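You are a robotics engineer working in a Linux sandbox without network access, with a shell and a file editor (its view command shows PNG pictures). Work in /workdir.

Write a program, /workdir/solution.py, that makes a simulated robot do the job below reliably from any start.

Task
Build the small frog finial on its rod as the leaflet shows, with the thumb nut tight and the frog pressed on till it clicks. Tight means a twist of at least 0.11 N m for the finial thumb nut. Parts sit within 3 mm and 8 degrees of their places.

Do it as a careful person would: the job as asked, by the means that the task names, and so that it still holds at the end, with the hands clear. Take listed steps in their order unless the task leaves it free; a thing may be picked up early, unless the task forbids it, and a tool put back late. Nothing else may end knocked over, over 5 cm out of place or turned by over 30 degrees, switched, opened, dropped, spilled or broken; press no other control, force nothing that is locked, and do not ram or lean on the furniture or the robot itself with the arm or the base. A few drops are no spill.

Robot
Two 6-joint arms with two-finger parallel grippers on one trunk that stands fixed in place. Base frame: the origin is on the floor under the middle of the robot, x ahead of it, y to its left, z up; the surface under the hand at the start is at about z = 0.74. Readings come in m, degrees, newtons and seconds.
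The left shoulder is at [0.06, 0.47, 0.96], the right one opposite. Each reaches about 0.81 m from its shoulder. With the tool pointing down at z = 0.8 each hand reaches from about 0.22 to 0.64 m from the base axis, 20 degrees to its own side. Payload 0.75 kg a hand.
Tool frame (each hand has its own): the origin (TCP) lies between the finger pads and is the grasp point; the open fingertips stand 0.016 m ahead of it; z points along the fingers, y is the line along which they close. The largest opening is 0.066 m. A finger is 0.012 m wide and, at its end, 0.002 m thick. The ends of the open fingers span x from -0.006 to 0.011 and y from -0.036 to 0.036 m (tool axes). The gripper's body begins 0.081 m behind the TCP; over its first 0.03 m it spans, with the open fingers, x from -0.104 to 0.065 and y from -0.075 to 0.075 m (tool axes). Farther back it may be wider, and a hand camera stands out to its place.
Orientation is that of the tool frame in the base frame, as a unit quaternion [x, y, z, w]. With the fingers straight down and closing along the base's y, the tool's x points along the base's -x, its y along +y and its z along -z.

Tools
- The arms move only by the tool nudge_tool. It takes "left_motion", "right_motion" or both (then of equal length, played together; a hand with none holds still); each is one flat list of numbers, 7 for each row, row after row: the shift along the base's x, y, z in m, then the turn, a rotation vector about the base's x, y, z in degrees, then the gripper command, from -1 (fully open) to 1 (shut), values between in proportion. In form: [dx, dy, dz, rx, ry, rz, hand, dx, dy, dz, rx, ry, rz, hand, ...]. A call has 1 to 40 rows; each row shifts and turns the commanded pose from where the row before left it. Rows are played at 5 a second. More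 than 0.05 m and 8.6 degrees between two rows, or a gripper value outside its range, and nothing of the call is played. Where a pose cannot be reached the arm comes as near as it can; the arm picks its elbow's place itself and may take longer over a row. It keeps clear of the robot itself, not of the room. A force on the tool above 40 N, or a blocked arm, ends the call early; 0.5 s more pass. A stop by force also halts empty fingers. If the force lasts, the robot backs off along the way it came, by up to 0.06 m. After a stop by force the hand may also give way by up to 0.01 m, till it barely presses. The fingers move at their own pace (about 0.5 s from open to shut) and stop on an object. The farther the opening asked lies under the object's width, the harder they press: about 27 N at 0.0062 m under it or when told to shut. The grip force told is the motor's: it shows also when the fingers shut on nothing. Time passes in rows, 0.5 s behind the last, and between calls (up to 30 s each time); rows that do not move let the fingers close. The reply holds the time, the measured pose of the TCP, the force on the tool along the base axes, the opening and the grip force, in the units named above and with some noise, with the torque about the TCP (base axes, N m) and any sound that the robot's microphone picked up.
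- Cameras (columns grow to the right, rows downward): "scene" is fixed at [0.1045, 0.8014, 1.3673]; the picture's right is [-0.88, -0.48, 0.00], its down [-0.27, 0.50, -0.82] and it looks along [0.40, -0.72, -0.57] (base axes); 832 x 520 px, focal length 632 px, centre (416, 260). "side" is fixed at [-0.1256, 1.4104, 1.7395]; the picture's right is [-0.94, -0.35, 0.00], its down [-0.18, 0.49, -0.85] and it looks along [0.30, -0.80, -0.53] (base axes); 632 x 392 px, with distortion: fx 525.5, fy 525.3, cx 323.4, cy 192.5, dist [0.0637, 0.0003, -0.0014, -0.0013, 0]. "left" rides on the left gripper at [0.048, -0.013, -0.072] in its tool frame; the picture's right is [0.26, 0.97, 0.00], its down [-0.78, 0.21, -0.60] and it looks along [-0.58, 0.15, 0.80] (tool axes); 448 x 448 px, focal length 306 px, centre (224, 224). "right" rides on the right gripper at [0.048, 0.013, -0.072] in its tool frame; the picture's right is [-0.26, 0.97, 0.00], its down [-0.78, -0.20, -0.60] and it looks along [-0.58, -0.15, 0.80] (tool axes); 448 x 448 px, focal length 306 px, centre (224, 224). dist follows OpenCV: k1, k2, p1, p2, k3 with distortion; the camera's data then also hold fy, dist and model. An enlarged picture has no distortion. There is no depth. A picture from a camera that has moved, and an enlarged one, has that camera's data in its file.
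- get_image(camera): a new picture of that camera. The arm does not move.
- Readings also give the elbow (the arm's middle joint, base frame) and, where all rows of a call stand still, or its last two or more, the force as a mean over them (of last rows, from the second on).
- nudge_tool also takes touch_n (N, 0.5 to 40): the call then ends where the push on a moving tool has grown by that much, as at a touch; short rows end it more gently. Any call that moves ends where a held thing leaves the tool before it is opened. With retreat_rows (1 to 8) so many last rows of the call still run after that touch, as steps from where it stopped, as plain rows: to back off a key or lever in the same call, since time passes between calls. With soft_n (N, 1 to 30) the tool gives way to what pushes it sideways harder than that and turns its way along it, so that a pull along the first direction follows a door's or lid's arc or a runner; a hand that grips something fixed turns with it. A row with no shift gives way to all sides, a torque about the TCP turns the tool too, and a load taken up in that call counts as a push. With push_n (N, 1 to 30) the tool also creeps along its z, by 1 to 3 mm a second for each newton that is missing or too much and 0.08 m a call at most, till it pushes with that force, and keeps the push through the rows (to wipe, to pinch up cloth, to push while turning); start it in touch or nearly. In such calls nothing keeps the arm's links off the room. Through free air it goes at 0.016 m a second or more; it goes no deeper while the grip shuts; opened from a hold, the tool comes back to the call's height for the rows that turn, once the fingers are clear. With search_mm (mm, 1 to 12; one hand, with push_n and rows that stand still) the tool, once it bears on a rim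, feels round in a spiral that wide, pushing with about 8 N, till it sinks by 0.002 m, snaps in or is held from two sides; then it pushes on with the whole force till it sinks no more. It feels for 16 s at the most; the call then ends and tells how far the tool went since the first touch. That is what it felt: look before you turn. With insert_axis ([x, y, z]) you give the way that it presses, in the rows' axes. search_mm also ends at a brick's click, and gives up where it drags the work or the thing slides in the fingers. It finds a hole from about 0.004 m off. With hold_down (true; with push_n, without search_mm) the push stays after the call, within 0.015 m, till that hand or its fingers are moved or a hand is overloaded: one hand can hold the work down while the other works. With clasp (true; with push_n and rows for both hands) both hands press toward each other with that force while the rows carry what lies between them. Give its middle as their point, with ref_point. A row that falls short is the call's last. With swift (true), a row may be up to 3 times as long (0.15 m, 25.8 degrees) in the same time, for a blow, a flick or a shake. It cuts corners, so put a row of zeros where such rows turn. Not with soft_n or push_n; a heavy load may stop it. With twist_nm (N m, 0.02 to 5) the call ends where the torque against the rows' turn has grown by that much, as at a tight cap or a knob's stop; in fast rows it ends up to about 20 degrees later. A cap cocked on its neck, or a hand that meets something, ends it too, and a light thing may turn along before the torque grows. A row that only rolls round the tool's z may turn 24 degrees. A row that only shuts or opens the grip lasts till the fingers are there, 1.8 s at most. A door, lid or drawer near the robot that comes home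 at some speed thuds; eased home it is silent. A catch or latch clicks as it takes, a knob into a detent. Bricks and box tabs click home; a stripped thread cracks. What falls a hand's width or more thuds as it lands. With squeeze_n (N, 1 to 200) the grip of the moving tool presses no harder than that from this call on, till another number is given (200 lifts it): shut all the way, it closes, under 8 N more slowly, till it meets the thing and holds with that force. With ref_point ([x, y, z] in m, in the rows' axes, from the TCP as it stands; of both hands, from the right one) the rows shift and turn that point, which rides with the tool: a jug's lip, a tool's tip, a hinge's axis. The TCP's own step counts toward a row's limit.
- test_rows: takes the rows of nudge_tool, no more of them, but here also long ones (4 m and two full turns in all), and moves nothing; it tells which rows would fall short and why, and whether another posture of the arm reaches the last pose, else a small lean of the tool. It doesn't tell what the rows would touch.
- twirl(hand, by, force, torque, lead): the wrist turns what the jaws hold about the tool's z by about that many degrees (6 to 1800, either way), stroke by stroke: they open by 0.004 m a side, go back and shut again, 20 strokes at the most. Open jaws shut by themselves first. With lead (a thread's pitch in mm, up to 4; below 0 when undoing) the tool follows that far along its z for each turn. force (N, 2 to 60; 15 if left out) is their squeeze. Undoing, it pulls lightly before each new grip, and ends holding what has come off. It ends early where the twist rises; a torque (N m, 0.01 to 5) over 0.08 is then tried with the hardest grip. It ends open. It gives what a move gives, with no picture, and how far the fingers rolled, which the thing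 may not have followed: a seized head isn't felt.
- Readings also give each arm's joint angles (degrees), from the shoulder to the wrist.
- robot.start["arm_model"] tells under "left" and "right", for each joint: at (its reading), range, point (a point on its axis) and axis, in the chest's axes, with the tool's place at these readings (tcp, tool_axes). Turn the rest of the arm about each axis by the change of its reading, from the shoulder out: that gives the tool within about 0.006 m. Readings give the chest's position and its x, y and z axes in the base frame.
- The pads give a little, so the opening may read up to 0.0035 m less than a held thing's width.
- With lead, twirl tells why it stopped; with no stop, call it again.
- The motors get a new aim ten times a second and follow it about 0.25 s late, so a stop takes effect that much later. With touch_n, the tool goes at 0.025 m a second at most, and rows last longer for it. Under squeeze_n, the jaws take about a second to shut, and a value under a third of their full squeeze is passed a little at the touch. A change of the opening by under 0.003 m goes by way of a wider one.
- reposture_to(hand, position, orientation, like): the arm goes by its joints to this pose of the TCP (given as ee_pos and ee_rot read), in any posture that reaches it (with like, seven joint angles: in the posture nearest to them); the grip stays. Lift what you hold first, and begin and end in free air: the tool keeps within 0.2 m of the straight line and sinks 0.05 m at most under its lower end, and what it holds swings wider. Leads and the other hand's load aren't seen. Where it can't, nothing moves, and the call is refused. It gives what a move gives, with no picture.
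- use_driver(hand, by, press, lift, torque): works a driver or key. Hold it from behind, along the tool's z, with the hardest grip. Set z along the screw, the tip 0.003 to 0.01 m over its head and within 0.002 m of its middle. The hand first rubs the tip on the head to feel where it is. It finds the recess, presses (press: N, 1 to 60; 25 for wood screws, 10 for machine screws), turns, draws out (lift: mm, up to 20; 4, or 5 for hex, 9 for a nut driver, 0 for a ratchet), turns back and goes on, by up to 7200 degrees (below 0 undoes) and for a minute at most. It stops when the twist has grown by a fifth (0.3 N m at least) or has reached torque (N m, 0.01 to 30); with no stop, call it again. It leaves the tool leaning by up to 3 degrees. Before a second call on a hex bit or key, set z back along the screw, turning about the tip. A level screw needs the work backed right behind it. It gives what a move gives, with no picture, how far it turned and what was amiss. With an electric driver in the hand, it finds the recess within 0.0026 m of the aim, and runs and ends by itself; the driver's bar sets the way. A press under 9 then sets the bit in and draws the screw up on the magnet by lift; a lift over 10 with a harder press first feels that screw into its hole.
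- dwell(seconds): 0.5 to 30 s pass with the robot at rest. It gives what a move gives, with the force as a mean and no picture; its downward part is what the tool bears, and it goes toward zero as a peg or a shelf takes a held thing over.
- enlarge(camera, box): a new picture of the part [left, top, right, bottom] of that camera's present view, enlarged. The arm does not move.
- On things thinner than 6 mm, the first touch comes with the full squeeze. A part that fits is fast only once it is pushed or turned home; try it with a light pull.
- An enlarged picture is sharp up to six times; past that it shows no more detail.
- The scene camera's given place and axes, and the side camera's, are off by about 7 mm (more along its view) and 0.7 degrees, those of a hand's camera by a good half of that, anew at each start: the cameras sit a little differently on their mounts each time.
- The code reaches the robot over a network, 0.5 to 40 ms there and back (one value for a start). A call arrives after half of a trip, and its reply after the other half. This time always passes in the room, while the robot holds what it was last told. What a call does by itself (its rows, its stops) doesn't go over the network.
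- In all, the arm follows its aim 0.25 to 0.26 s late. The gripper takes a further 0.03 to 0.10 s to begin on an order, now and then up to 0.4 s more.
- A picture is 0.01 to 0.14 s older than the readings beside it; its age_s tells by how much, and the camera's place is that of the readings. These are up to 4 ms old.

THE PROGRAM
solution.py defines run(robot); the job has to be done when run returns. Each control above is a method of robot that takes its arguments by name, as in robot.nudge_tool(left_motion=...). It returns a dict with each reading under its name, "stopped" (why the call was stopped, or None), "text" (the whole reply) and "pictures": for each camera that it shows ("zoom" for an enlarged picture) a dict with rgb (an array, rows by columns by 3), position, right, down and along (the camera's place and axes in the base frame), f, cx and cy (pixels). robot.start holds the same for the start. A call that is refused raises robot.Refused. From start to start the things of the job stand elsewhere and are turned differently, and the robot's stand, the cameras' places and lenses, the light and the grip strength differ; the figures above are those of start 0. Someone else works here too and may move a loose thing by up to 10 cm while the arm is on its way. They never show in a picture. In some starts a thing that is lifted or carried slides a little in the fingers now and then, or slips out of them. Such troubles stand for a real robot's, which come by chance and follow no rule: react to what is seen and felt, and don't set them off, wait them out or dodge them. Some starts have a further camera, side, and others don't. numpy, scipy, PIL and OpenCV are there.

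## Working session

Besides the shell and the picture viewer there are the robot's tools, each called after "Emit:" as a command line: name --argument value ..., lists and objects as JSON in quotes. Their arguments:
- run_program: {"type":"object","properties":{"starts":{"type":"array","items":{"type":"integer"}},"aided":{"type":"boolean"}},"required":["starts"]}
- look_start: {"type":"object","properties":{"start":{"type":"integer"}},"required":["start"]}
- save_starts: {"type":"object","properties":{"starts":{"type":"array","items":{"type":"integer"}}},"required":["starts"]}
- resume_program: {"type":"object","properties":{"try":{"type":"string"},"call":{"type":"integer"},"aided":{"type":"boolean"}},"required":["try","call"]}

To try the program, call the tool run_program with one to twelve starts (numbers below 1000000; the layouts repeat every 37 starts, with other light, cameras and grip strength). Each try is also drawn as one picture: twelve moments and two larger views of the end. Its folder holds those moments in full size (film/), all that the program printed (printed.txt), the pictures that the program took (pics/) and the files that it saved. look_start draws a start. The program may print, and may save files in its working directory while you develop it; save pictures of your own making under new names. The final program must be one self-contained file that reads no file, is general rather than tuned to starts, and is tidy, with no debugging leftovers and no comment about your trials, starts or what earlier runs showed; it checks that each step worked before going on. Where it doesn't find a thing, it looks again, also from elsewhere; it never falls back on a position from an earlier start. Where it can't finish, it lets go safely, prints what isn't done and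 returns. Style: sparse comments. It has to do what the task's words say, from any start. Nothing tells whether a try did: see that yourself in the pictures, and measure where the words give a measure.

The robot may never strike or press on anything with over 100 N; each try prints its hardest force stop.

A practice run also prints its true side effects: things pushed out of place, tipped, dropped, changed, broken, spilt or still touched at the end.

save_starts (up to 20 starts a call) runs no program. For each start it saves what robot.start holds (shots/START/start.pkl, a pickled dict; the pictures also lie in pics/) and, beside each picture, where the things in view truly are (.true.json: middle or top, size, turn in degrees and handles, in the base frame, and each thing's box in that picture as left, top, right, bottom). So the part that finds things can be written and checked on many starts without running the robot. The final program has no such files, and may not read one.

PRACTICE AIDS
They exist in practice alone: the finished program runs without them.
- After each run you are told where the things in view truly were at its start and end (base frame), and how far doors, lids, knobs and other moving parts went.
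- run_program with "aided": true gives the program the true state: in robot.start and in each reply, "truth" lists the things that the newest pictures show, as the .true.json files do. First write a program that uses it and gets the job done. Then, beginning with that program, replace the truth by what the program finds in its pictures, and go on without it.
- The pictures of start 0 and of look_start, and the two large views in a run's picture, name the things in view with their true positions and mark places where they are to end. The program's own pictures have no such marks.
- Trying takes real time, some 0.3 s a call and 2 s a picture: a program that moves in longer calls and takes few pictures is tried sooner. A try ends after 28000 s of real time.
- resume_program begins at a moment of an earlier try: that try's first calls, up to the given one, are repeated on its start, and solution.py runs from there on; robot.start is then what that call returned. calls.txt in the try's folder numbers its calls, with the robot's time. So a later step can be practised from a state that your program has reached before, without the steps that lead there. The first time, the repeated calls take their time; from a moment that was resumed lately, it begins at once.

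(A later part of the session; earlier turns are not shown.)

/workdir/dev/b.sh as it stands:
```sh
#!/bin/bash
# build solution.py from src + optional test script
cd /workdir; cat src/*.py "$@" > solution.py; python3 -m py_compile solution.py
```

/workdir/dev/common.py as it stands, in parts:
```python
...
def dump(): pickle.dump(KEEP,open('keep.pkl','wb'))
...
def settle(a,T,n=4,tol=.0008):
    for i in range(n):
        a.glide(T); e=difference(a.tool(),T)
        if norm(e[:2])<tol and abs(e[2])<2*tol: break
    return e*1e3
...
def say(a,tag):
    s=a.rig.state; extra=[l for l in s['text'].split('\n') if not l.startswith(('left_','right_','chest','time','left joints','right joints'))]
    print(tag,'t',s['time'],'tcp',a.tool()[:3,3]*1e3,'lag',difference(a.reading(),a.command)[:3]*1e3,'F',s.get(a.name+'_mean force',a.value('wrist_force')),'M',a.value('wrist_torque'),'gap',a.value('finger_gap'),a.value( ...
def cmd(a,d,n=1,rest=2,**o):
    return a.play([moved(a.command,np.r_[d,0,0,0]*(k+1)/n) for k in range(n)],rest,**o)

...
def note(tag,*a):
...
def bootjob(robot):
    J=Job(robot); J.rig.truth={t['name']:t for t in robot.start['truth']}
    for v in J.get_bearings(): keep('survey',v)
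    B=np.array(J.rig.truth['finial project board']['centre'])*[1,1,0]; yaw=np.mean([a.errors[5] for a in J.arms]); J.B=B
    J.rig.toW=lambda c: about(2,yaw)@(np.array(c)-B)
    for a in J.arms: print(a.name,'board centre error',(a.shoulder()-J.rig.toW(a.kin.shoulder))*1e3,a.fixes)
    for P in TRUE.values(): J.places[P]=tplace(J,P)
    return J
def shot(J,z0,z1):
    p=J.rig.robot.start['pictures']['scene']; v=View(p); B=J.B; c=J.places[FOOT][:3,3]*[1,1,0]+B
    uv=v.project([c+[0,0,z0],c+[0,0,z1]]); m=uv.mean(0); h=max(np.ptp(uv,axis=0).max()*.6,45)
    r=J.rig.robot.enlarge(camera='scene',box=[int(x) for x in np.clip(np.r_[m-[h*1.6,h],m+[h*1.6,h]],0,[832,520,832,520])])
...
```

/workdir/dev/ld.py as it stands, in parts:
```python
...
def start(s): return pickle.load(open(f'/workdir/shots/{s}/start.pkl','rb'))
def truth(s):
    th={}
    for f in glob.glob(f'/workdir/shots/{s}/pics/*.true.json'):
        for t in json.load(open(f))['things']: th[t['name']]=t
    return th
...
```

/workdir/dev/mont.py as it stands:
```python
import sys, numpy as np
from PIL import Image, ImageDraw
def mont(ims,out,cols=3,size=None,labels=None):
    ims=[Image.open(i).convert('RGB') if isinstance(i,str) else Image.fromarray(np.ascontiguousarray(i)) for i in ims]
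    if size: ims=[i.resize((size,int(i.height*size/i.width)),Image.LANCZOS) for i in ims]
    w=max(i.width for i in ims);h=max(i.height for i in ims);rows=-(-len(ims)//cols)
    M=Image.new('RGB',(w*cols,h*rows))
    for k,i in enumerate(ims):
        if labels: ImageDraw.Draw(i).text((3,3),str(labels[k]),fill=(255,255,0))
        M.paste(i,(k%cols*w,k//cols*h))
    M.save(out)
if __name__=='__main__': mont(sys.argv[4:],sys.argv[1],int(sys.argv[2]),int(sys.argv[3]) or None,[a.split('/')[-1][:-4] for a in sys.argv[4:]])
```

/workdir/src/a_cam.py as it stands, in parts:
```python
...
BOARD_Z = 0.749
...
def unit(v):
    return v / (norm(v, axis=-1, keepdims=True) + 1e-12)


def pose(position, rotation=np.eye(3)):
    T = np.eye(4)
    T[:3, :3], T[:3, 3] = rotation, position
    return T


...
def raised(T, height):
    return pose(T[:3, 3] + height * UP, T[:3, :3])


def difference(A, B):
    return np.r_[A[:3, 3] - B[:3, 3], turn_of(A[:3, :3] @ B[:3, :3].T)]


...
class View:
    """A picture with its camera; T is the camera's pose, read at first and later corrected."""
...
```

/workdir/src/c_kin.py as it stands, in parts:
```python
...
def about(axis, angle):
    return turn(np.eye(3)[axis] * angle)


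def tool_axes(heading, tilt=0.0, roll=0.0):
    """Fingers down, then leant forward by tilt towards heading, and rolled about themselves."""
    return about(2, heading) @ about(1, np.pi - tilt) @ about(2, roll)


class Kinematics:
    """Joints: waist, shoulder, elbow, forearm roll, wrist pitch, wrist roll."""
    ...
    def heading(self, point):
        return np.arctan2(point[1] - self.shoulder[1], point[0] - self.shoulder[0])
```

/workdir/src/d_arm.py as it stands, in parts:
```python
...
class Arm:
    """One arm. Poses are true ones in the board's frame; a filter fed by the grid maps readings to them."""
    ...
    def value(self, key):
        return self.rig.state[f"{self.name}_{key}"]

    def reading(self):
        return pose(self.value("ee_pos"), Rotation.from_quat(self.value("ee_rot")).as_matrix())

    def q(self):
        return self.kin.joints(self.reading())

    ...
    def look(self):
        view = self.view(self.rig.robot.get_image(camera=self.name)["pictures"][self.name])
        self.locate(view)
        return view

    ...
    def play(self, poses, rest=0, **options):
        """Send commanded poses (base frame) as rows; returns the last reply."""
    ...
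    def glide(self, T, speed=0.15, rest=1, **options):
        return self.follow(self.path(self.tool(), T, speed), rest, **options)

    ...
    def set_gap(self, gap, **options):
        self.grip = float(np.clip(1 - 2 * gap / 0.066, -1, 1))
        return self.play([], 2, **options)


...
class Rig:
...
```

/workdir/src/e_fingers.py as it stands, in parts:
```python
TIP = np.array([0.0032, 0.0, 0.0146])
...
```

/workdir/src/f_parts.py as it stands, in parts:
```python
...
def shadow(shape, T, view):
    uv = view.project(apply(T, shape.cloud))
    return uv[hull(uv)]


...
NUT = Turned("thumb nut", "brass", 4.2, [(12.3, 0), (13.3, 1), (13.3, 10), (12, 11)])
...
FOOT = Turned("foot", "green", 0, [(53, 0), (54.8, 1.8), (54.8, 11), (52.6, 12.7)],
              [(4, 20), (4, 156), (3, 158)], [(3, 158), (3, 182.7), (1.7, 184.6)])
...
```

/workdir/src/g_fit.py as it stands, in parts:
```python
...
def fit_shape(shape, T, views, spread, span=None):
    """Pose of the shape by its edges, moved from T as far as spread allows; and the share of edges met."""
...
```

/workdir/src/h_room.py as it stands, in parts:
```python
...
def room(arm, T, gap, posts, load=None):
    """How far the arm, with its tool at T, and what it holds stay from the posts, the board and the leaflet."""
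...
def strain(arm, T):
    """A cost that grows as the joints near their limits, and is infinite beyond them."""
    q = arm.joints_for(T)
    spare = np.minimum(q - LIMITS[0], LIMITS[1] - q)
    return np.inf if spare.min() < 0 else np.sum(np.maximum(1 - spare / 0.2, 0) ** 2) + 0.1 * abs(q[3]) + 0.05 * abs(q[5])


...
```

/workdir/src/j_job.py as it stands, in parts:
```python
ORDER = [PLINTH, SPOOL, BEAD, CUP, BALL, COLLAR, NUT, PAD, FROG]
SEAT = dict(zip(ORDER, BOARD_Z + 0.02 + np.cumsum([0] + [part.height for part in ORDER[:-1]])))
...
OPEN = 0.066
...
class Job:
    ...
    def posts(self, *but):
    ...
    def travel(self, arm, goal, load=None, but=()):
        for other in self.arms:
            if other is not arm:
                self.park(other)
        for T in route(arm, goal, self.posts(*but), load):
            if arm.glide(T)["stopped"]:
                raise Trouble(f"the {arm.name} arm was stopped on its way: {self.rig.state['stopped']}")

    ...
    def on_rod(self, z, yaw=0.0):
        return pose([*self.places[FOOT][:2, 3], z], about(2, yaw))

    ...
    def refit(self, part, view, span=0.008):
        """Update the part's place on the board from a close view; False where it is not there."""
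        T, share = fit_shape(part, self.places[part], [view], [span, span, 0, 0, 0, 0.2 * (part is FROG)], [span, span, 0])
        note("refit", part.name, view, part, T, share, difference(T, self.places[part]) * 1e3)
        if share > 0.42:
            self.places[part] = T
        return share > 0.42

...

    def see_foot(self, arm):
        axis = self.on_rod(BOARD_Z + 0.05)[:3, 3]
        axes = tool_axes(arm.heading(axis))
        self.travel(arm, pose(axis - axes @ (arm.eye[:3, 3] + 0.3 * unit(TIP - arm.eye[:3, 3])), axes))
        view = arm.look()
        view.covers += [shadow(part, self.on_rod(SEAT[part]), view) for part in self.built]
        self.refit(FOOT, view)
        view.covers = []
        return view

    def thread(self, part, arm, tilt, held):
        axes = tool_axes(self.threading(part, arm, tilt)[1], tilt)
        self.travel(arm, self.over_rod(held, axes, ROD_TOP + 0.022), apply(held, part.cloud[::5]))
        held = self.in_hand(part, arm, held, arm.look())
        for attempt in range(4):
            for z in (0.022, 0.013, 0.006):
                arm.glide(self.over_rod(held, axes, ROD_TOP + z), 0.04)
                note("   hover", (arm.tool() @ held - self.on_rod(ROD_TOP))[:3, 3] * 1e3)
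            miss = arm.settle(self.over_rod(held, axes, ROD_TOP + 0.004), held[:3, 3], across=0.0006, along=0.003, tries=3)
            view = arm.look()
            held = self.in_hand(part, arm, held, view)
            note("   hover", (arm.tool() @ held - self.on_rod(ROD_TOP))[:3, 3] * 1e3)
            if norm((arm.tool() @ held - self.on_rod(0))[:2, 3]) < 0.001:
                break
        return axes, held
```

```bash
cd /workdir; cat runs/014_start2/printed.txt | cut -c1-260; tail -5 runs/014_start2/calls.txt | cut -c1-200
```

```text
board [ 0.05 -0.05] [734.22 743.72 909.19]
board [0. 0.] [1069.81 1076.68 1244.79]
board [ 0.05 -0.05] [ 883.53  890.06 1058.43]
board [0. 0.] [1136.67 1143.6  1311.6 ]
left board centre error [12.18  5.4  -0.88] 7
right board centre error [-2.79  6.4  -0.78] 7
refit foot [12 fix [ 0.2 -0.7  0.3]] 0.7397 [ 0.7   1.86 -0.   -0.    0.   -0.  ]
== plinth disc right 0.0 0.04636827425564344
refit plinth disc [13 fix [ 0.1 -0.   0.1]] 0.8375 [-1.23  0.78 -0.    0.    0.    0.  ]
refit plinth disc [14 fix [ 0.2 -0.  -0. ]] 0.8809 [-0.1   0.08  0.    0.   -0.   -0.  ]
gripped [-1.14 -0.37 -0.31] 0.0563
in hand plinth disc [15 fix [-0.1 -0.2 -0.1]] 0.8699 [ 0.51  0.   -0.18 -2.36 -7.39  1.04]
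in hand plinth disc [16 fix [ 0.1 -0.2 -0.2]] 0.8945 [ 0.15  0.04  0.03 -2.3  -0.16 -0.71]
   hover [ 1.32  1.43 24.26]
   hover [ 1.12  0.24 14.93]
   hover [-0.31 -0.76  5.44]
in hand plinth disc [17 fix [-0.3  0.  -0.1]] 0.884 [ 0.1   0.08 -0.05 -0.32 -0.52 -0.15]
   hover [ 0.02 -0.68  2.43]
down [-1.34 -1.39 -1.77] t 85.5 tcp [-105.73  -57.8   937.27] lag [ 0.28 -1.86  4.38] F [1.7, 0.5, 1.4] M [-0.15, 0.04, 0.0] gap 0.0559 32.2 None []
down [-1.57 -0.98 -1.19] t 86.9 tcp [-105.96  -57.39  925.85] lag [ 0.16 -1.34  4.95] F [1.5, 0.9, 0.5] M [-0.12, 0.05, 0.0] gap 0.0559 32.0 None []
down [-1.74 -1.29 -1.33] t 88.4 tcp [-106.13  -57.71  907.71] lag [ 0.21 -1.55  4.81] F [0.5, 0.2, 1.2] M [-0.06, 0.06, -0.01] gap 0.0557 31.6 None []
down [-1.72 -1.2  -0.38] t 90.3 tcp [-106.06  -57.57  883.66] lag [ 0.09 -0.76  5.76] F [1.0, -0.6, 1.3] M [-0.06, 0.09, 0.05] gap 0.0556 30.8 None []
down [-1.56 -1.06 -1.77] t 92.2 tcp [-105.94  -57.47  858.68] lag [ 0.53 -0.58  4.37] F [0.6, -0.3, 0.6] M [-0.08, 0.02, 0.0] gap 0.0555 30.6 None []
let go t 93.4 tcp [-106.14  -57.56  858.28] lag [ 0.33 -0.68  3.97] F [0.45, 0.26, 1.12] M [-0.08, 0.07, 0.06] gap 0.066 0.0 None []
refit foot [18 fix [ 0.   0.1 -0. ]] 0.7154 [-0.1 -0.1 -0.  -0.  -0.  -0. ]
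seated [19 fix [ 0.   0.1 -0. ]] 0.8174 [-0.12  0.05 -0.6   0.   -0.    0.  ]
== waisted spool left 32.5 1.9415894602752917
refit waisted spool [20 NOFIX [0. 0. 0.]] 0.686 [ 1.07 -1.04 -0.    0.    0.   -0.  ]
refit waisted spool [21 NOFIX [0. 0. 0.]] 0.5886 [ 0.23  0.16 -0.    0.   -0.    0.  ]
gripped [-0.09 -0.96  0.91] 0.043
in hand waisted spool [22 NOFIX [0. 0. 0.]] 0.9428 [ 0.84 -0.15  0.21  7.46 -3.69  0.24]
in hand waisted spool [23 fix [-0.2  0.1  0.7]] 0.916 [ 0.03 -0.02  0.   -0.33 -0.45  0.66]
   hover [-0.41 -1.27 27.04]
   hover [0.65 1.02 5.99]
   hover [-1.35 -0.36  5.18]
in hand waisted spool [24 fix [-0.1 -0.3 -0.3]] 0.9122 [ 0.01 -0.01 -0.01 -0.15  0.28  0.57]
   hover [-2.53  2.42  1.08]
   hover [-0.43 -1.55 23.42]
   hover [-1.41  0.23 11.16]
   hover [ 0.23 -0.84  6.43]
in hand waisted spool [25 fix [0.3 0.1 0. ]] 0.9224 [-0.01 -0.   -0.01  0.3   0.31  0.42]
   hover [ 0.02 -0.31  3.13]
down [-0.74  1.03 -4.14] t 142.0 tcp [-107.6   -54.89  958.  ] lag [-1.44  0.86 -5.04] F [1.2, -3.5, 1.2] M [0.11, 0.05, 0.01] gap 0.043 32.6 None []
down [-0.89  1.36 -1.64] t 143.1 tcp [-107.75  -54.56  948.5 ] lag [-1.44  1.26 -4.38] F [1.6, -3.7, 0.4] M [0.04, 0.08, 0.02] gap 0.043 32.8 None []
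down [-0.83  0.54  4.64] t 144.7 tcp [-107.83  -55.13  936.76] lag [-1.62  0.63  3.15] F [1.0, -1.8, 1.0] M [0.09, 0.05, -0.02] gap 0.043 33.1 None []
down [-0.64  0.76  6.63] t 146.8 tcp [-107.77  -54.78  913.74] lag [-1.38  1.09  5.16] F [0.3, -1.2, 0.3] M [0.09, 0.04, -0.01] gap 0.043 32.9 None []
down [-0.58  0.19  7.48] t 150.7 tcp [-107.88  -55.02  854.56] lag [-0.93  1.26  5.99] F [2.0, -2.6, 1.7] M [0.06, 0.04, 0.02] gap 0.043 33.0 None []
let go t 151.8 tcp [-108.71  -54.83  853.19] lag [-1.73  1.46  4.59] F [0.43, -0.84, 1.36] M [0.04, 0.01, 0.0] gap 0.0624 0.0 None []
Traceback (most recent call last):
  File "solution.py", line 1063, in run
    v=J.see_foot(a); T,s=fit_shape(P,J.on_rod(SEAT[P]),[v],[.0005,.0005,.005,0,0,0],[0,0,.01]); note('seated',v,P,T,s,difference(T,J.on_rod(SEAT[P]))*1e3)
  File "solution.py", line 919, in see_foot
    self.travel(arm, pose(axis - axes @ (arm.eye[:3, 3] + 0.3 * unit(TIP - arm.eye[:3, 3])), axes))
    ~~~~~~~~~~~^^^^^^^^^^^^^^^^^^^^^^^^^^^^^^^^^^^^^^^^^^^^^^^^^^^^^^^^^^^^^^^^^^^^^^^^^^^^^^^^^^^^
  File "solution.py", line 793, in travel
    for T in route(arm, goal, self.posts(*but), load):
             ~~~~~^^^^^^^^^^^^^^^^^^^^^^^^^^^^^^^^^^^
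  File "solution.py", line 724, in route
    raise Trouble(f"no free way was found for the {arm.name} arm")
<run_path>.Trouble: no free way was found for the left arm
95 146.8 s nudge_tool
96 150.7 s nudge_tool
97 151.8 s nudge_tool
98 151.9 s enlarge
99 155.2 s nudge_tool
```

View /workdir/runs/014_start2/film.png

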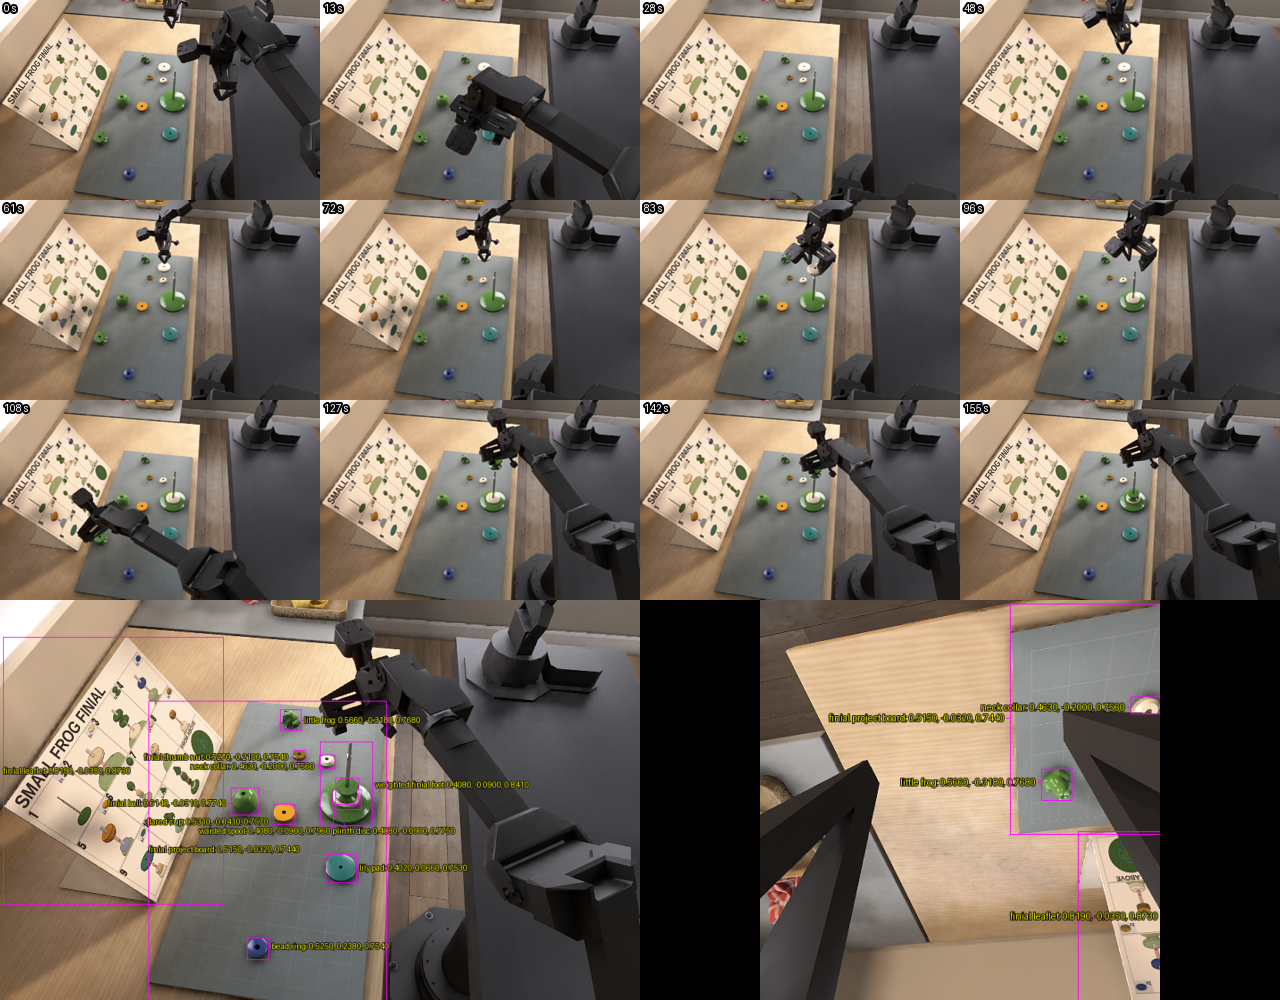

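```bash
cd /workdir; python3 - <<'E'
import re
s=open('src/j_job.py').read()
old=s[s.index("    def see_foot(self, arm):"):s.index("    def thread(self")]
new='''    def look_at(self, arm, point, distance):
        """A view with that point just beyond the fingertips in the picture."""
        sight = arm.eye[:3, 3] + distance * unit(TIP - arm.eye[:3, 3])
        options = []
        for tilt, swing in itertools.product(np.arange(0, 1.2, 0.1), (0, -0.4, 0.4)):
            axes = tool_axes(arm.heading(point) + swing, tilt)
            T = pose(point - axes @ sight, axes)
            tight = max(1 - room(arm, T, OPEN, self.posts()) / 0.03, 0)
            options.append((strain(arm, T) + 10 * tight + 0.5 * abs(tilt - 0.2), len(options), T))
        self.travel(arm, min(options)[2])
        return arm.look()

    def see_foot(self, arm):
        view = self.look_at(arm, self.on_rod(BOARD_Z + 0.06)[:3, 3], 0.28)
        view.covers += [shadow(part, self.on_rod(SEAT[part]), view) for part in self.built]
        self.refit(FOOT, view)
        view.covers = []
        return view

'''
s=s.replace(old,new); open('src/j_job.py','w').write(s)
E
dev/b.sh dev/common.py tmp/t5.py
```

```text
(no output)
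```

Emit:
run_program --starts '[2]' --aided true

```text
start 2: the program ran to its end; ended at 640 s after 279 calls; force stops 0; side effects: none; picture: runs/015_start2/film.png
truly, at the start (base frame, m): weighted finial foot middle [0.408, -0.09, 0.841], turned 176.0 degrees; plinth disc middle [0.469, -0.284, 0.755], turned -108.0 degrees; waisted spool middle [0.656, 0.126, 0.764], turned -136.0 degrees; bead ring middle [0.525, 0.238, 0.754], turned -98.0 degrees; flared cup middle [0.531, -0.041, 0.757], turned -100.0 degrees; finial ball middle [0.614, -0.051, 0.774], turned -145.0 degrees; neck collar middle [0.463, -0.2, 0.756], turned -87.0 degrees; lily pad middle [0.402, 0.066, 0.753], turned 13.0 degrees; finial thumb nut middle [0.527, -0.21, 0.754], turned 78.0 degrees; little frog middle [0.566, -0.318, 0.768], turned 125.0 degrees; finial project board middle [0.515, -0.032, 0.744], turned -90.0 degrees
truly, at the end (base frame, m): weighted finial foot middle [0.409, -0.089, 0.841], turned 177.0 degrees; plinth disc middle [0.409, -0.089, 0.775], turned -69.0 degrees; waisted spool middle [0.409, -0.09, 0.796], turned -166.0 degrees; bead ring middle [0.409, -0.089, 0.816], turned -98.0 degrees; flared cup middle [0.41, -0.089, 0.829], turned -81.0 degrees; finial ball middle [0.409, -0.09, 0.862], turned -167.0 degrees; neck collar middle [0.409, -0.089, 0.894], turned 3.0 degrees; lily pad middle [0.402, 0.066, 0.753], turned 13.0 degrees; finial thumb nut middle [0.409, -0.089, 0.912], turned -159.0 degrees; little frog middle [0.566, -0.318, 0.768], turned 125.0 degrees; finial project board middle [0.515, -0.032, 0.744], turned -90.0 degrees; finial leaflet middle [0.819, -0.035, 0.873], turned -92.0 degrees
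0.  ]
refit thumb nut [58 NOFIX [0. 0. 0.]] 0.7016 [0.11 0.26 0.   0.   0.   0.  ]
gripped [-0.13  0.49  0.04] 0.0254
in hand thumb nut [59 fix [ 0.  -0.1 -0.1]] 0.7654 [-0.34 -0.08  0.91 -2.89  3.12  0.21]
in hand thumb nut [60 fix [-0.1 -0.3 -1. ]] 0.608 [  0.05   0.06  -0.07   3.13 -11.39  -0.55]
   hover [ 0.48  1.37 24.93]
   hover [-0.56 -2.32  8.83]
   hover [-0.34 -0.74  6.6 ]
in hand thumb nut [61 fix [-0.4  0.   0.1]] 0.6078 [ 0.18 -0.04 -0.16 -3.97 -6.88 -0.29]
   hover [0.15 0.08 5.89]
down [0.01 0.38 0.19] t 376.1 tcp [-102.79  -54.46  938.62] lag [-2.25  0.04  3.11] F [-1.5, -1.6, 0.3] M [-0.02, -0.02, 0.0] gap 0.0254 32.5 None []
down [0.12 0.78 2.56] t 377.4 tcp [-102.64  -54.08  928.98] lag [-2.05  0.49  5.5 ] F [-1.9, -1.1, 2.6] M [-0.11, 0.08, 0.01] gap 0.0254 33.2 None []
down [-0.59 -0.22  1.28] t 378.5 tcp [-103.34  -55.03  923.1 ] lag [-2.75 -0.45  4.2 ] F [-1.5, 0.0, 8.3] M [-0.28, 0.02, 0.02] gap 0.0253 32.8 None []
down [ -0.39  -0.12 159.18] t 379.6 tcp [-103.14  -54.93  922.99] lag [-2.56 -0.32  7.09] F [-0.9, -1.5, 13.5] M [-0.25, 0.15, 0.05] gap 0.0253 32.7 None []
down [ -0.35  -0.05 159.05] t 380.9 tcp [-103.14  -54.91  922.88] lag [-2.56 -0.28  9.99] F [-0.5, -0.7, 14.7] M [-0.26, 0.14, 0.02] gap 0.0253 33.0 None []
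down [ -0.02   0.22 158.91] t 382.5 tcp [-102.85  -54.69  922.76] lag [-2.26 -0.04 12.89] F [-2.5, -3.0, 15.0] M [-0.23, 0.14, 0.01] gap 0.0253 32.8 None []
in hand thumb nut [62 fix [-0.5 -0.1  0.1]] 0.6195 [-0.4  -0.48  0.59 -7.72  1.18 -0.2 ]
twirl t 441.4 tcp [-101.47  -56.97  902.32] lag [-3.86 -2.84 -7.51] F [2.32, 2.39, 0.34] M [-0.05, 0.1, 0.01] gap 0.066 0.1 None ['fingers rolled: 331.0', 'strokes: 3']
nut [63 fix [-1.1 -0.3 -0.1]] 0.6088 [ 0.68  0.95  7.78 -0.    0.   -0.  ]
twirl t 510.3 tcp [-105.28  -56.39  902.21] lag [-6.96 -2.14 -7.71] F [-0.62, -0.87, -1.07] M [0.05, -0.11, -0.03] gap 0.049 0.1 None ['fingers rolled: 480.0', 'strokes: 8']
nut [64 fix [ 0.3 -0.   0.2]] 0.6149 [ 0.55  0.89  7.63 -0.    0.    0.  ]
twirl t 562.6 tcp [-104.12  -57.72  904.7 ] lag [-5.86 -3.44 -5.31] F [2.42, 2.9, 0.64] M [-0.05, 0.1, 0.03] gap 0.0497 0.0 None ['fingers rolled: 720.0', 'strokes: 5']
nut [65 fix [-0.2  0.  -0.4]] 0.6205 [ 0.45  0.71  7.55 -0.    0.    0.  ]
twirl t 637.0 tcp [-103.3   -57.82  917.76] lag [-5.16 -3.14  7.89] F [-0.99, -1.06, 0.72] M [0.13, -0.06, 0.03] gap 0.0659 0.1 None ['fingers rolled: 720.0', 'strokes: 5']
nut [66 fix [-0.4  0.2 -0. ]] 0.6193 [ 0.68  0.87  6.03 -0.    0.   -0.  ]
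```

```bash
cd /workdir; cat runs/015_start2/printed.txt | cut -c1-230 | sed -n '40,175p' | grep -v "^refit\|^in hand"; tail -32 runs/015_start2/calls.txt | cut -c1-200; ls runs/015_start2/pics | tail -20
```

```text
down [-0.94  1.65 -0.31] t 138.8 tcp [-108.37  -53.66  932.94] lag [-1.17 -0.38  4.81] F [0.2, -3.6, 2.1] M [0.07, 0.0, 0.01] gap 0.043 32.4 None []
down [-1.08  0.52  1.18] t 140.7 tcp [-108.41  -54.38  909.41] lag [ 0.72 -0.38  6.25] F [1.5, -2.7, 2.4] M [0.12, 0.02, -0.02] gap 0.043 32.3 None []
down [-0.98  0.55  5.01] t 144.4 tcp [-108.5   -53.93  853.2 ] lag [-0.13 -1.3   9.83] F [2.2, -3.9, 2.3] M [0.02, 0.02, -0.01] gap 0.043 32.5 None []
let go t 145.6 tcp [-109.54  -52.1   847.75] lag [-1.13  0.5   4.33] F [0.78, -1.55, 1.79] M [0.02, 0.01, 0.02] gap 0.0621 0.0 None []
seated [26 fix [ 0.4 -0.3  0.1]] 0.7821 [-0.05 -0.53  0.17  0.   -0.    0.  ]
== bead ring left 27.5 1.7806527858105266
gripped [-0.12 -1.25  0.55] 0.0336
   hover [-0.88 -2.39 26.79]
   hover [ 2.83 -5.27 13.96]
   hover [-0.78 -0.44  6.28]
   hover [ 0.3  -0.07  3.37]
down [ 0.28 -1.23  9.72] t 181.4 tcp [-105.84  -58.46  950.25] lag [ -1.21   0.34 -26.18] F [4.6, -7.3, 1.3] M [0.12, 0.05, 0.0] gap 0.0336 32.3 None []
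down [-0.36 -0.26  4.3 ] t 183.4 tcp [-106.34  -57.61  932.83] lag [-1.75  1.6  -2.11] F [-5.5, 8.0, -0.6] M [-0.04, -0.04, 0.03] gap 0.0334 31.9 None []
down [-0.06 -0.03  5.4 ] t 185.3 tcp [-106.08  -57.44  915.93] lag [-2.82  1.26 -1.11] F [-1.5, 0.2, 3.2] M [0.13, 0.15, 0.02] gap 0.0334 32.0 None []
down [-0.32  0.23 10.29] t 187.6 tcp [-106.38  -57.17  895.82] lag [-3.01  1.97  3.84] F [-1.8, 2.2, 2.8] M [0.11, 0.09, 0.06] gap 0.0334 32.1 None []
down [-0.69  0.2   9.11] t 190.6 tcp [-106.8   -57.17  858.63] lag [-3.2   2.58  2.76] F [-1.8, 2.0, 2.6] M [0.17, 0.08, 0.01] gap 0.0334 31.9 None []
let go t 191.7 tcp [-106.38  -57.57  858.4 ] lag [-2.8   2.18  2.56] F [-0.24, -0.49, 1.62] M [0.11, 0.05, 0.03] gap 0.0524 0.0 None []
seated [33 fix [ 0.1 -0.8 -0. ]] 0.7721 [-0.12 -0.05 -1.24 -0.    0.   -0.  ]
== flared cup right 17.5 1.6470396077429137
gripped [2.94 1.63 5.17] 0.0432
   hover [-1.29 -1.48 11.56]
   hover [ 0.51 -0.27 17.99]
   hover [0.06 0.18 7.15]
   hover [-0.61 -1.18  2.24]
   hover [-0.76 -0.96 18.61]
   hover [ 0.58  0.06 13.77]
   hover [-0.48 -0.94  5.55]
   hover [0.08 0.24 4.9 ]
down [0.5  1.13 0.12] t 244.3 tcp [-102.66  -54.03  950.67] lag [-1.45  0.87  2.21] F [-2.5, -1.8, -0.8] M [0.04, -0.05, 0.0] gap 0.0432 32.8 None []
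down [1.11 0.65 3.61] t 245.6 tcp [-102.11  -54.63  942.18] lag [-0.85  0.29  5.79] F [-1.1, 1.0, 2.3] M [-0.09, 0.09, 0.0] gap 0.0432 33.0 None []
down [0.72 0.43 2.88] t 247.6 tcp [-102.53  -54.77  923.44] lag [ 0.03 -0.95  5.11] F [-1.6, -1.2, 2.4] M [-0.15, 0.14, -0.03] gap 0.0432 32.9 None []
down [0.13 0.25 3.17] t 249.7 tcp [-103.1   -54.81  898.72] lag [-0.43 -1.04  5.35] F [-1.7, -1.5, 3.1] M [-0.14, 0.13, -0.04] gap 0.0432 33.3 None []
down [0.08 0.42 2.67] t 252.2 tcp [-103.    -54.84  865.67] lag [-1.31 -0.    4.97] F [-2.2, -0.7, 2.2] M [-0.13, 0.1, -0.02] gap 0.0432 33.1 None []
let go t 253.3 tcp [-102.84  -54.81  864.85] lag [-1.11 -0.    4.17] F [-0.78, -1.16, 1.36] M [-0.05, 0.0, -0.03] gap 0.0595 0.0 None []
seated [41 fix [-0.   0.3  0.5]] 0.7711 [ 0.04 -0.01  0.47 -0.   -0.    0.  ]
== finial ball right 35.0 2.3929099770935247
gripped [ 1.62 -0.43  1.33] 0.0522
   hover [ 2.47 -2.04 19.78]
   hover [-0.81 -0.44 12.97]
   hover [-0.57  0.43  6.54]
   hover [-0.18  0.44  3.32]
down [-0.9  -0.01  1.05] t 289.6 tcp [-108.61  -58.57  961.11] lag [-1.13 -0.35  4.9 ] F [-0.5, -0.5, 1.2] M [-0.07, 0.07, -0.06] gap 0.0522 32.5 None []
down [-0.52 -0.09  0.19] t 291.1 tcp [-108.22  -58.73  948.24] lag [-0.66 -0.51  4.05] F [1.0, 1.0, 0.9] M [-0.08, 0.07, -0.05] gap 0.0522 33.1 None []
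down [-1.04 -0.61  1.69] t 292.9 tcp [-108.77  -59.37  931.74] lag [-1.1  -1.1   5.56] F [0.5, 1.2, 1.3] M [-0.1, 0.07, -0.08] gap 0.0522 33.3 None []
down [-1.11 -0.45  2.44] t 295.0 tcp [-108.89  -59.25  907.48] lag [-1.06 -0.91  6.34] F [1.1, 1.2, 1.4] M [-0.1, 0.02, -0.05] gap 0.0522 33.3 None []
down [-1.06 -0.35  3.95] t 297.3 tcp [-108.94  -59.11  878.38] lag [-0.98 -0.67  7.8 ] F [3.3, 2.7, 1.7] M [-0.08, 0.08, -0.04] gap 0.0522 32.2 None []
let go t 298.9 tcp [-108.84  -59.09  878.4 ] lag [-0.88 -0.67  7.8 ] F [1.2, 1.61, -0.09] M [-0.02, 0.03, -0.04] gap 0.0663 0.1 None []
seated [48 fix [-0.2  0.4 -0.1]] 0.7549 [-0.18  0.29 -1.02 -0.   -0.    0.  ]
== neck collar right 0.0 0.1560874831322783
gripped [-0.76  1.08 -0.27] 0.0317
   hover [-0.28 -0.51 21.18]
   hover [ 4.51  1.33 19.63]
   hover [-0.57 -0.69  5.45]
   hover [-0.44 -0.98  4.54]
   hover [-0.5   0.14 20.73]
   hover [ 0.75  0.88 15.19]
   hover [-0.1  -1.48  2.12]
   hover [0.09 0.54 6.99]
down [ 0.07 -0.8   1.28] t 339.9 tcp [-103.93  -56.74  939.78] lag [-1.03 -0.39  5.66] F [0.3, 0.1, 0.7] M [-0.09, 0.07, 0.05] gap 0.0317 32.8 None []
down [ 0.04 -0.43  2.03] t 341.4 tcp [-103.98  -56.41  928.54] lag [ 1.13 -1.94  6.44] F [0.7, 0.9, 1.5] M [-0.1, 0.04, 0.04] gap 0.0317 32.6 None []
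down [-0.55  0.08  1.9 ] t 343.2 tcp [-104.56  -55.91  910.4 ] lag [ 0.68 -1.37  6.31] F [0.6, 0.8, 1.8] M [-0.07, 0.09, 0.02] gap 0.0317 32.9 None []
down [-1.47 -0.6   1.2 ] t 344.3 tcp [-105.47  -56.55  904.11] lag [ 0.04 -2.22  5.58] F [0.2, 0.7, 2.7] M [-0.09, 0.07, -0.03] gap 0.0317 33.2 None []
let go t 345.2 tcp [-105.57  -56.64  903.61] lag [-0.06 -2.32  5.08] F [1.1, 1.03, 1.46] M [-0.03, 0.05, 0.01] gap 0.0494 0.0 None []
seated [56 fix [-0.1  0.2  0.4]] 0.7503 [-0.19 -0.15 -0.77  0.   -0.   -0.  ]
== thumb nut right 0.0 0.027881386434982718
gripped [-0.13  0.49  0.04] 0.0254
   hover [ 0.48  1.37 24.93]
   hover [-0.56 -2.32  8.83]
   hover [-0.34 -0.74  6.6 ]
   hover [0.15 0.08 5.89]
down [0.01 0.38 0.19] t 376.1 tcp [-102.79  -54.46  938.62] lag [-2.25  0.04  3.11] F [-1.5, -1.6, 0.3] M [-0.02, -0.02, 0.0] gap 0.0254 32.5 None []
down [0.12 0.78 2.56] t 377.4 tcp [-102.64  -54.08  928.98] lag [-2.05  0.49  5.5 ] F [-1.9, -1.1, 2.6] M [-0.11, 0.08, 0.01] gap 0.0254 33.2 None []
down [-0.59 -0.22  1.28] t 378.5 tcp [-103.34  -55.03  923.1 ] lag [-2.75 -0.45  4.2 ] F [-1.5, 0.0, 8.3] M [-0.28, 0.02, 0.02] gap 0.0253 32.8 None []
down [ -0.39  -0.12 159.18] t 379.6 tcp [-103.14  -54.93  922.99] lag [-2.56 -0.32  7.09] F [-0.9, -1.5, 13.5] M [-0.25, 0.15, 0.05] gap 0.0253 32.7 None []
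down [ -0.35  -0.05 159.05] t 380.9 tcp [-103.14  -54.91  922.88] lag [-2.56 -0.28  9.99] F [-0.5, -0.7, 14.7] M [-0.26, 0.14, 0.02] gap 0.0253 33.0 None []
down [ -0.02   0.22 158.91] t 382.5 tcp [-102.85  -54.69  922.76] lag [-2.26 -0.04 12.89] F [-2.5, -3.0, 15.0] M [-0.23, 0.14, 0.01] gap 0.0253 32.8 None []
twirl t 441.4 tcp [-101.47  -56.97  902.32] lag [-3.86 -2.84 -7.51] F [2.32, 2.39, 0.34] M [-0.05, 0.1, 0.01] gap 0.066 0.1 None ['fingers rolled: 331.0', 'strokes: 3']
nut [63 fix [-1.1 -0.3 -0.1]] 0.6088 [ 0.68  0.95  7.78 -0.    0.   -0.  ]
twirl t 510.3 tcp [-105.28  -56.39  902.21] lag [-6.96 -2.14 -7.71] F [-0.62, -0.87, -1.07] M [0.05, -0.11, -0.03] gap 0.049 0.1 None ['fingers rolled: 480.0', 'strokes: 8']
nut [64 fix [ 0.3 -0.   0.2]] 0.6149 [ 0.55  0.89  7.63 -0.    0.    0.  ]
twirl t 562.6 tcp [-104.12  -57.72  904.7 ] lag [-5.86 -3.44 -5.31] F [2.42, 2.9, 0.64] M [-0.05, 0.1, 0.03] gap 0.0497 0.0 None ['fingers rolled: 720.0', 'strokes: 5']
nut [65 fix [-0.2  0.  -0.4]] 0.6205 [ 0.45  0.71  7.55 -0.    0.    0.  ]
twirl t 637.0 tcp [-103.3   -57.82  917.76] lag [-5.16 -3.14  7.89] F [-0.99, -1.06, 0.72] M [0.13, -0.06, 0.03] gap 0.0659 0.1 None ['fingers rolled: 720.0', 'strokes: 5']
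nut [66 fix [-0.4  0.2 -0. ]] 0.6193 [ 0.68  0.87  6.03 -0.    0.   -0.  ]
248 362.5 s nudge_tool
249 364.5 s nudge_tool
250 364.5 s get_image
251 367.4 s nudge_tool
252 369.9 s nudge_tool
253 369.9 s get_image
254 371.1 s nudge_tool
255 372.5 s nudge_tool
256 373.4 s nudge_tool
257 374.3 s nudge_tool
258 374.3 s get_image
259 376.1 s nudge_tool
260 377.4 s nudge_tool
261 378.5 s nudge_tool
262 379.6 s nudge_tool
263 380.9 s nudge_tool
264 382.5 s nudge_tool
265 382.5 s get_image
266 441.4 s twirl
267 441.4 s enlarge
268 441.4 s get_image
269 510.3 s twirl
270 510.3 s enlarge
271 510.3 s get_image
272 562.6 s twirl
273 562.6 s enlarge
274 562.7 s get_image
275 637.0 s twirl
276 637.0 s enlarge
277 637.0 s get_image
278 638.0 s nudge_tool
279 639.7 s nudge_tool
296_right.json
296_right.png
303_right.json
303_right.png
306_zoom.json
306_zoom.png
307_right.json
307_right.png
310_zoom.json
310_zoom.png
311_right.json
311_right.png
314_zoom.json
314_zoom.png
315_right.json
315_right.png
318_zoom.json
318_zoom.png
319_right.json
319_right.png
```

View /workdir/runs/015_start2/film.png

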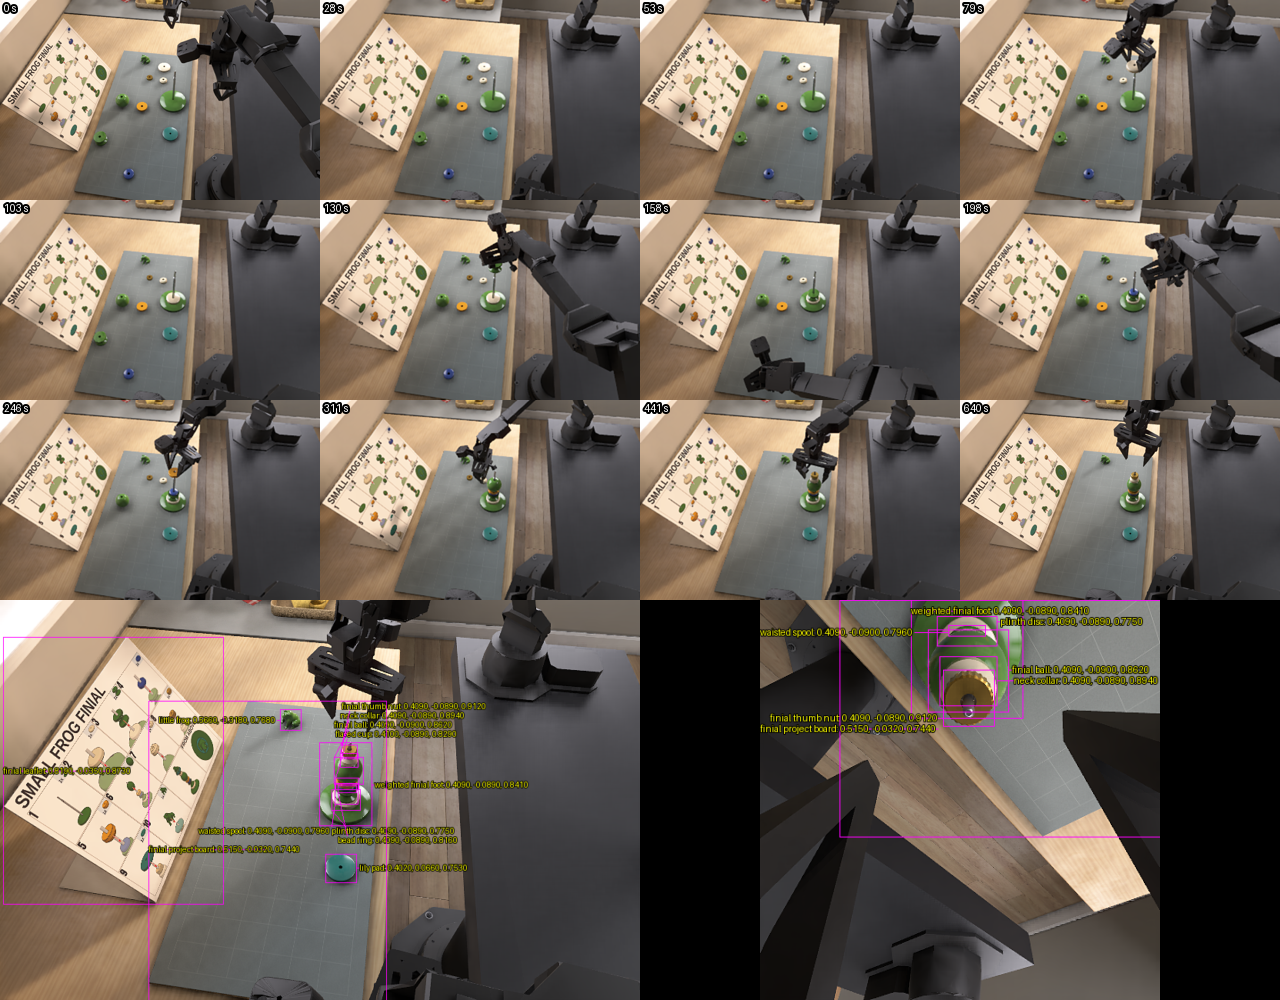

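```bash
cd /workdir; R=runs/015_start2/pics; python3 dev/mont.py tmp/a.png 4 400 $R/303_right.png $R/306_zoom.png $R/307_right.png $R/310_zoom.png $R/311_right.png $R/314_zoom.png $R/318_zoom.png $R/319_right.png
```

```text
(no output)
```

View /workdir/tmp/a.png

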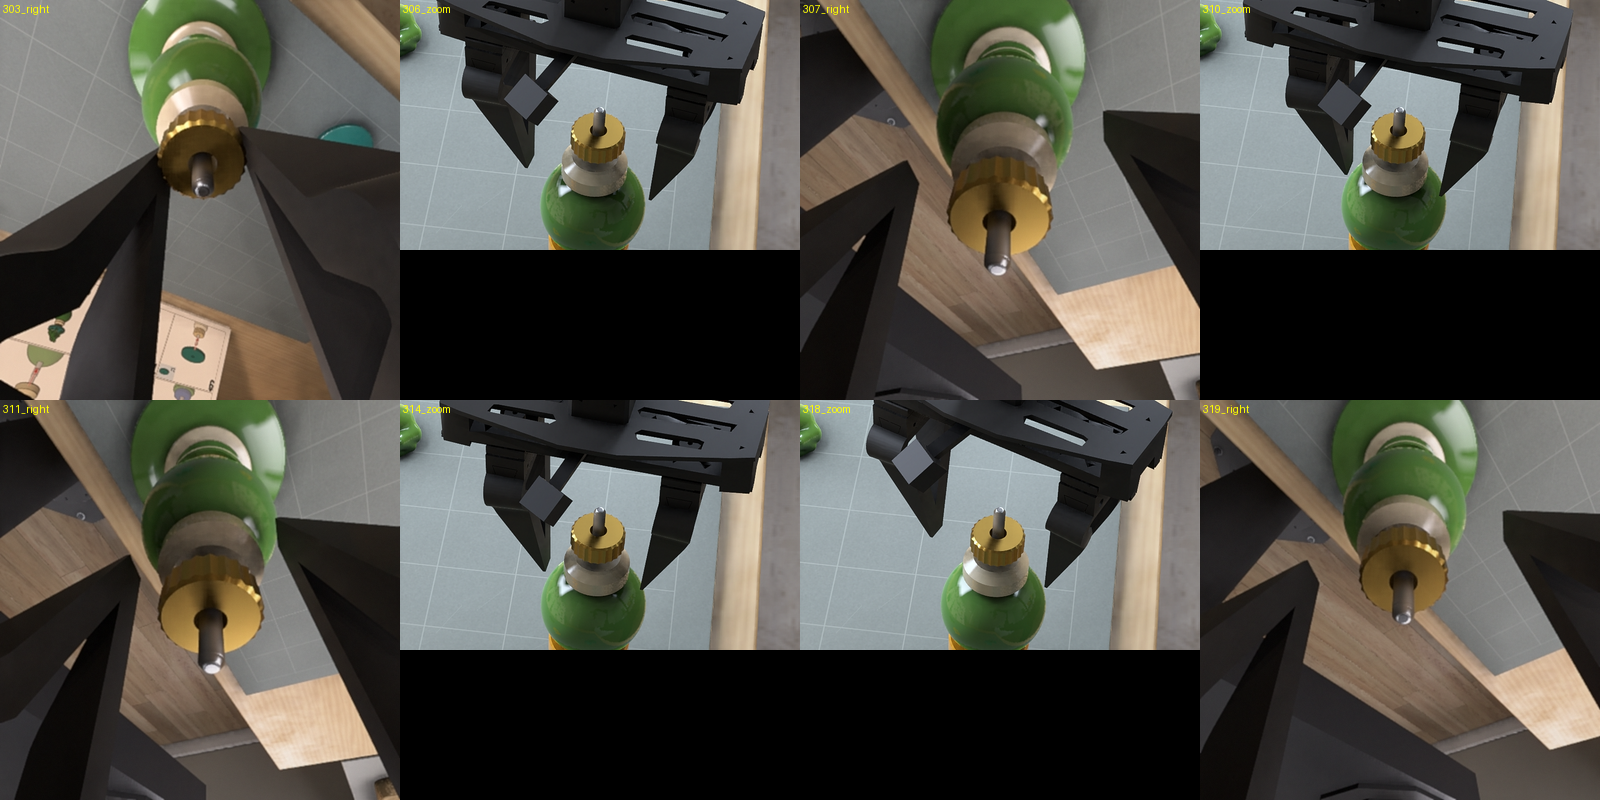

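```bash
cd /workdir; cat >> dev/common.py <<'E'
import base64
PN={p.name:p for p in ORDER+[FOOT]}
class Counter:
    def __init__(s,r,n=0): s.r=r; s.n=n; s.start=r.start; s.Refused=r.Refused
    def __getattr__(s,k):
        f=getattr(s.r,k)
        def g(**a):
            s.n+=1; return f(**a)
        return g
def ckpt(J,name,**extra):
    A={n:{k:v for k,v in a.__dict__.items() if k not in('rig','kin','last_view')}|{'sh':a.kin.shoulder} for n,a in J.rig.arms.items()}
    st={k:v for k,v in J.rig.state.items() if k not in('pictures',)}
    d=dict(arms=A,places={p.name:T for p,T in J.places.items()},built=[p.name for p in J.built],B=getattr(J,'B',None),n=J.rig.robot.n,state=st,truth=getattr(J.rig,'truth',{}),scene={k:v for k,v in J.scene.items() if k!='rgb'},extra=extra)
    pickle.dump(d,open(name+'.pkl','wb')); print('CKPT',name,'call',J.rig.robot.n)
def restore(robot,d):
    robot=Counter(robot,d['n']); J=Job.__new__(Job); J.rig=rig=Rig.__new__(Rig); rig.robot=robot; rig.state=d['state']|dict(robot.start); rig.arms={}
    for n,x in d['arms'].items():
        a=Arm.__new__(Arm); a.__dict__.update(x); a.rig=rig; a.kin=Kinematics(x['sh']); rig.arms[n]=a
    J.arms=list(rig.arms.values()); J.places={PN[k]:T for k,T in d['places'].items()}; J.built=[PN[k] for k in d['built']]; J.B=d['B']; rig.truth=d['truth']; J.scene=d['scene']|{'rgb':np.zeros((520,832,3))}
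    yaw=np.mean([a.errors[5] for a in J.arms]); rig.toW=lambda c: about(2,yaw)@(np.array(c)-J.B)
    return J,d['extra']
E
python3 - <<'E'
s=open('dev/common.py').read()
s=s.replace("    J=Job(robot); J.rig.truth=","    J=Job(Counter(robot)); J.scene=robot.start['pictures']['scene']; J.rig.truth=")
s=s.replace("p=J.rig.robot.start['pictures']['scene']; v=View(p)","v=View(J.scene)")
open('dev/common.py','w').write(s)
E
cat > dev/r.sh <<'E'
#!/bin/bash
# build a resume test: r.sh ckpt.pkl test.py
cd /workdir; python3 - "$1" <<'P' > tmp/ck.py
import sys,base64,pickle
b=open(sys.argv[1],'rb').read(); print('CK=pickle.loads(base64.b64decode(%r))'%base64.b64encode(b)); print('resume at call',pickle.loads(b)['n'],file=sys.stderr)
P
dev/b.sh dev/common.py tmp/ck.py "${@:2}"
E
chmod +x dev/r.sh
python3 - <<'E'
exec(open('dev/ld.py').read())
F,held,axes,name,A=pickle.load(open('runs/015_start2/state.pkl','rb'))
s=start(2); tr=truth(2)
class R: start=s
rig=Rig(R); arms={}
for n,a in rig.arms.items():
    a.errors,a.doubt,a.eye,a.lag,a.origin,a.command,a.mount=A[n]; a.fixes=20; a.grip=1.0 if n==name else -1.0
    arms[n]={k:v for k,v in a.__dict__.items() if k not in('rig','kin','last_view')}|{'sh':a.kin.shoulder}
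B=np.array(tr['finial project board']['centre'])*[1,1,0]
d=dict(arms=arms,places={'foot':F},built=[p.name for p in ORDER[:6]],B=B,n=265,state={},truth=tr,scene={k:v for k,v in s['pictures']['scene'].items() if k!='rgb'},extra=dict(held=held,axes=axes,arm=name))
pickle.dump(d,open('tmp/ck015.pkl','wb')); print(tr['finial thumb nut']); print(held)
E
cat > tmp/t7.py <<'E'
def nutz(J,a):
    v=a.look(); T,s=fit_shape(NUT,J.on_rod(SEAT[NUT]+.004),[v],[.001,.001,.005,0,0,0],[0,0,.006]); note('nut',v,NUT,T,s,difference(T,J.on_rod(SEAT[NUT]))*1e3)
    t=J.rig.truth['finial thumb nut']; f=J.rig.truth['weighted finial foot']; print('   truth',t['centre'],t['yaw'],f['centre'],f['yaw']); return T[2,3]-SEAT[NUT]
def roll(a,deg,step=20,rest=1,**o):
    n=int(np.ceil(abs(deg)/step)); C=a.command
    return a.play([C@pose([0,0,0],about(2,np.radians(deg*(k+1)/n))) for k in range(n)],rest,**o)
def tq(a): return float(np.dot(a.value('wrist_torque'),a.reading()[:3,2]))
def run(robot):
  J,X=restore(robot,CK); a=J.rig.arms[X['arm']]
  try:
    cmd(a,[0,0,.008]); say(a,'relief'); print(np.degrees(a.q()))
    a.set_gap(.04); say(a,'open'); nutz(J,a)
    axes=tool_axes(a.heading(J.on_rod(0)[:3,3]),0,-1.0)
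    G=pose(J.on_rod(SEAT[NUT]+.003)[:3,3]-axes@[0,0,TIP[2]],axes)
    a.glide(raised(G,.015),.05); print(a.settle(G,across=.0006,along=.001)*1e3); say(a,'placed'); print(np.degrees(a.q()))
    for k in range(20):
        a.set_gap(0,squeeze_n=15); out=[tq(a)]; g=a.value('finger_gap')
        for j in range(4):
            r=roll(a,30,15,2,twist_nm=.15); out.append(tq(a))
            if r['stopped']: break
        say(a,f'stroke {k} {np.array(out)} {g}')
        if r['stopped']: break
        a.set_gap(.036); roll(a,-120,20,1); nutz(J,a)
    ckpt(J,'snug',arm=a.name)
    a.set_gap(.036); nutz(J,a); shot(J,.88,.96)
  finally: dump()
E
dev/r.sh tmp/ck015.pkl tmp/t7.py
```

```text
{'name': 'finial thumb nut', 'centre': [0.527, -0.21, 0.754], 'size': [0.027, 0.027, 0.011], 'yaw': 78.0, 'tilt': 0, 'foot_top_z': [0.749, 0.76]}
[[-0.75 -0.66  0.01  0.  ]
 [-0.66  0.75  0.02 -0.  ]
 [-0.02  0.   -1.    0.01]
 [ 0.    0.    0.    1.  ]]resume at call 265
```

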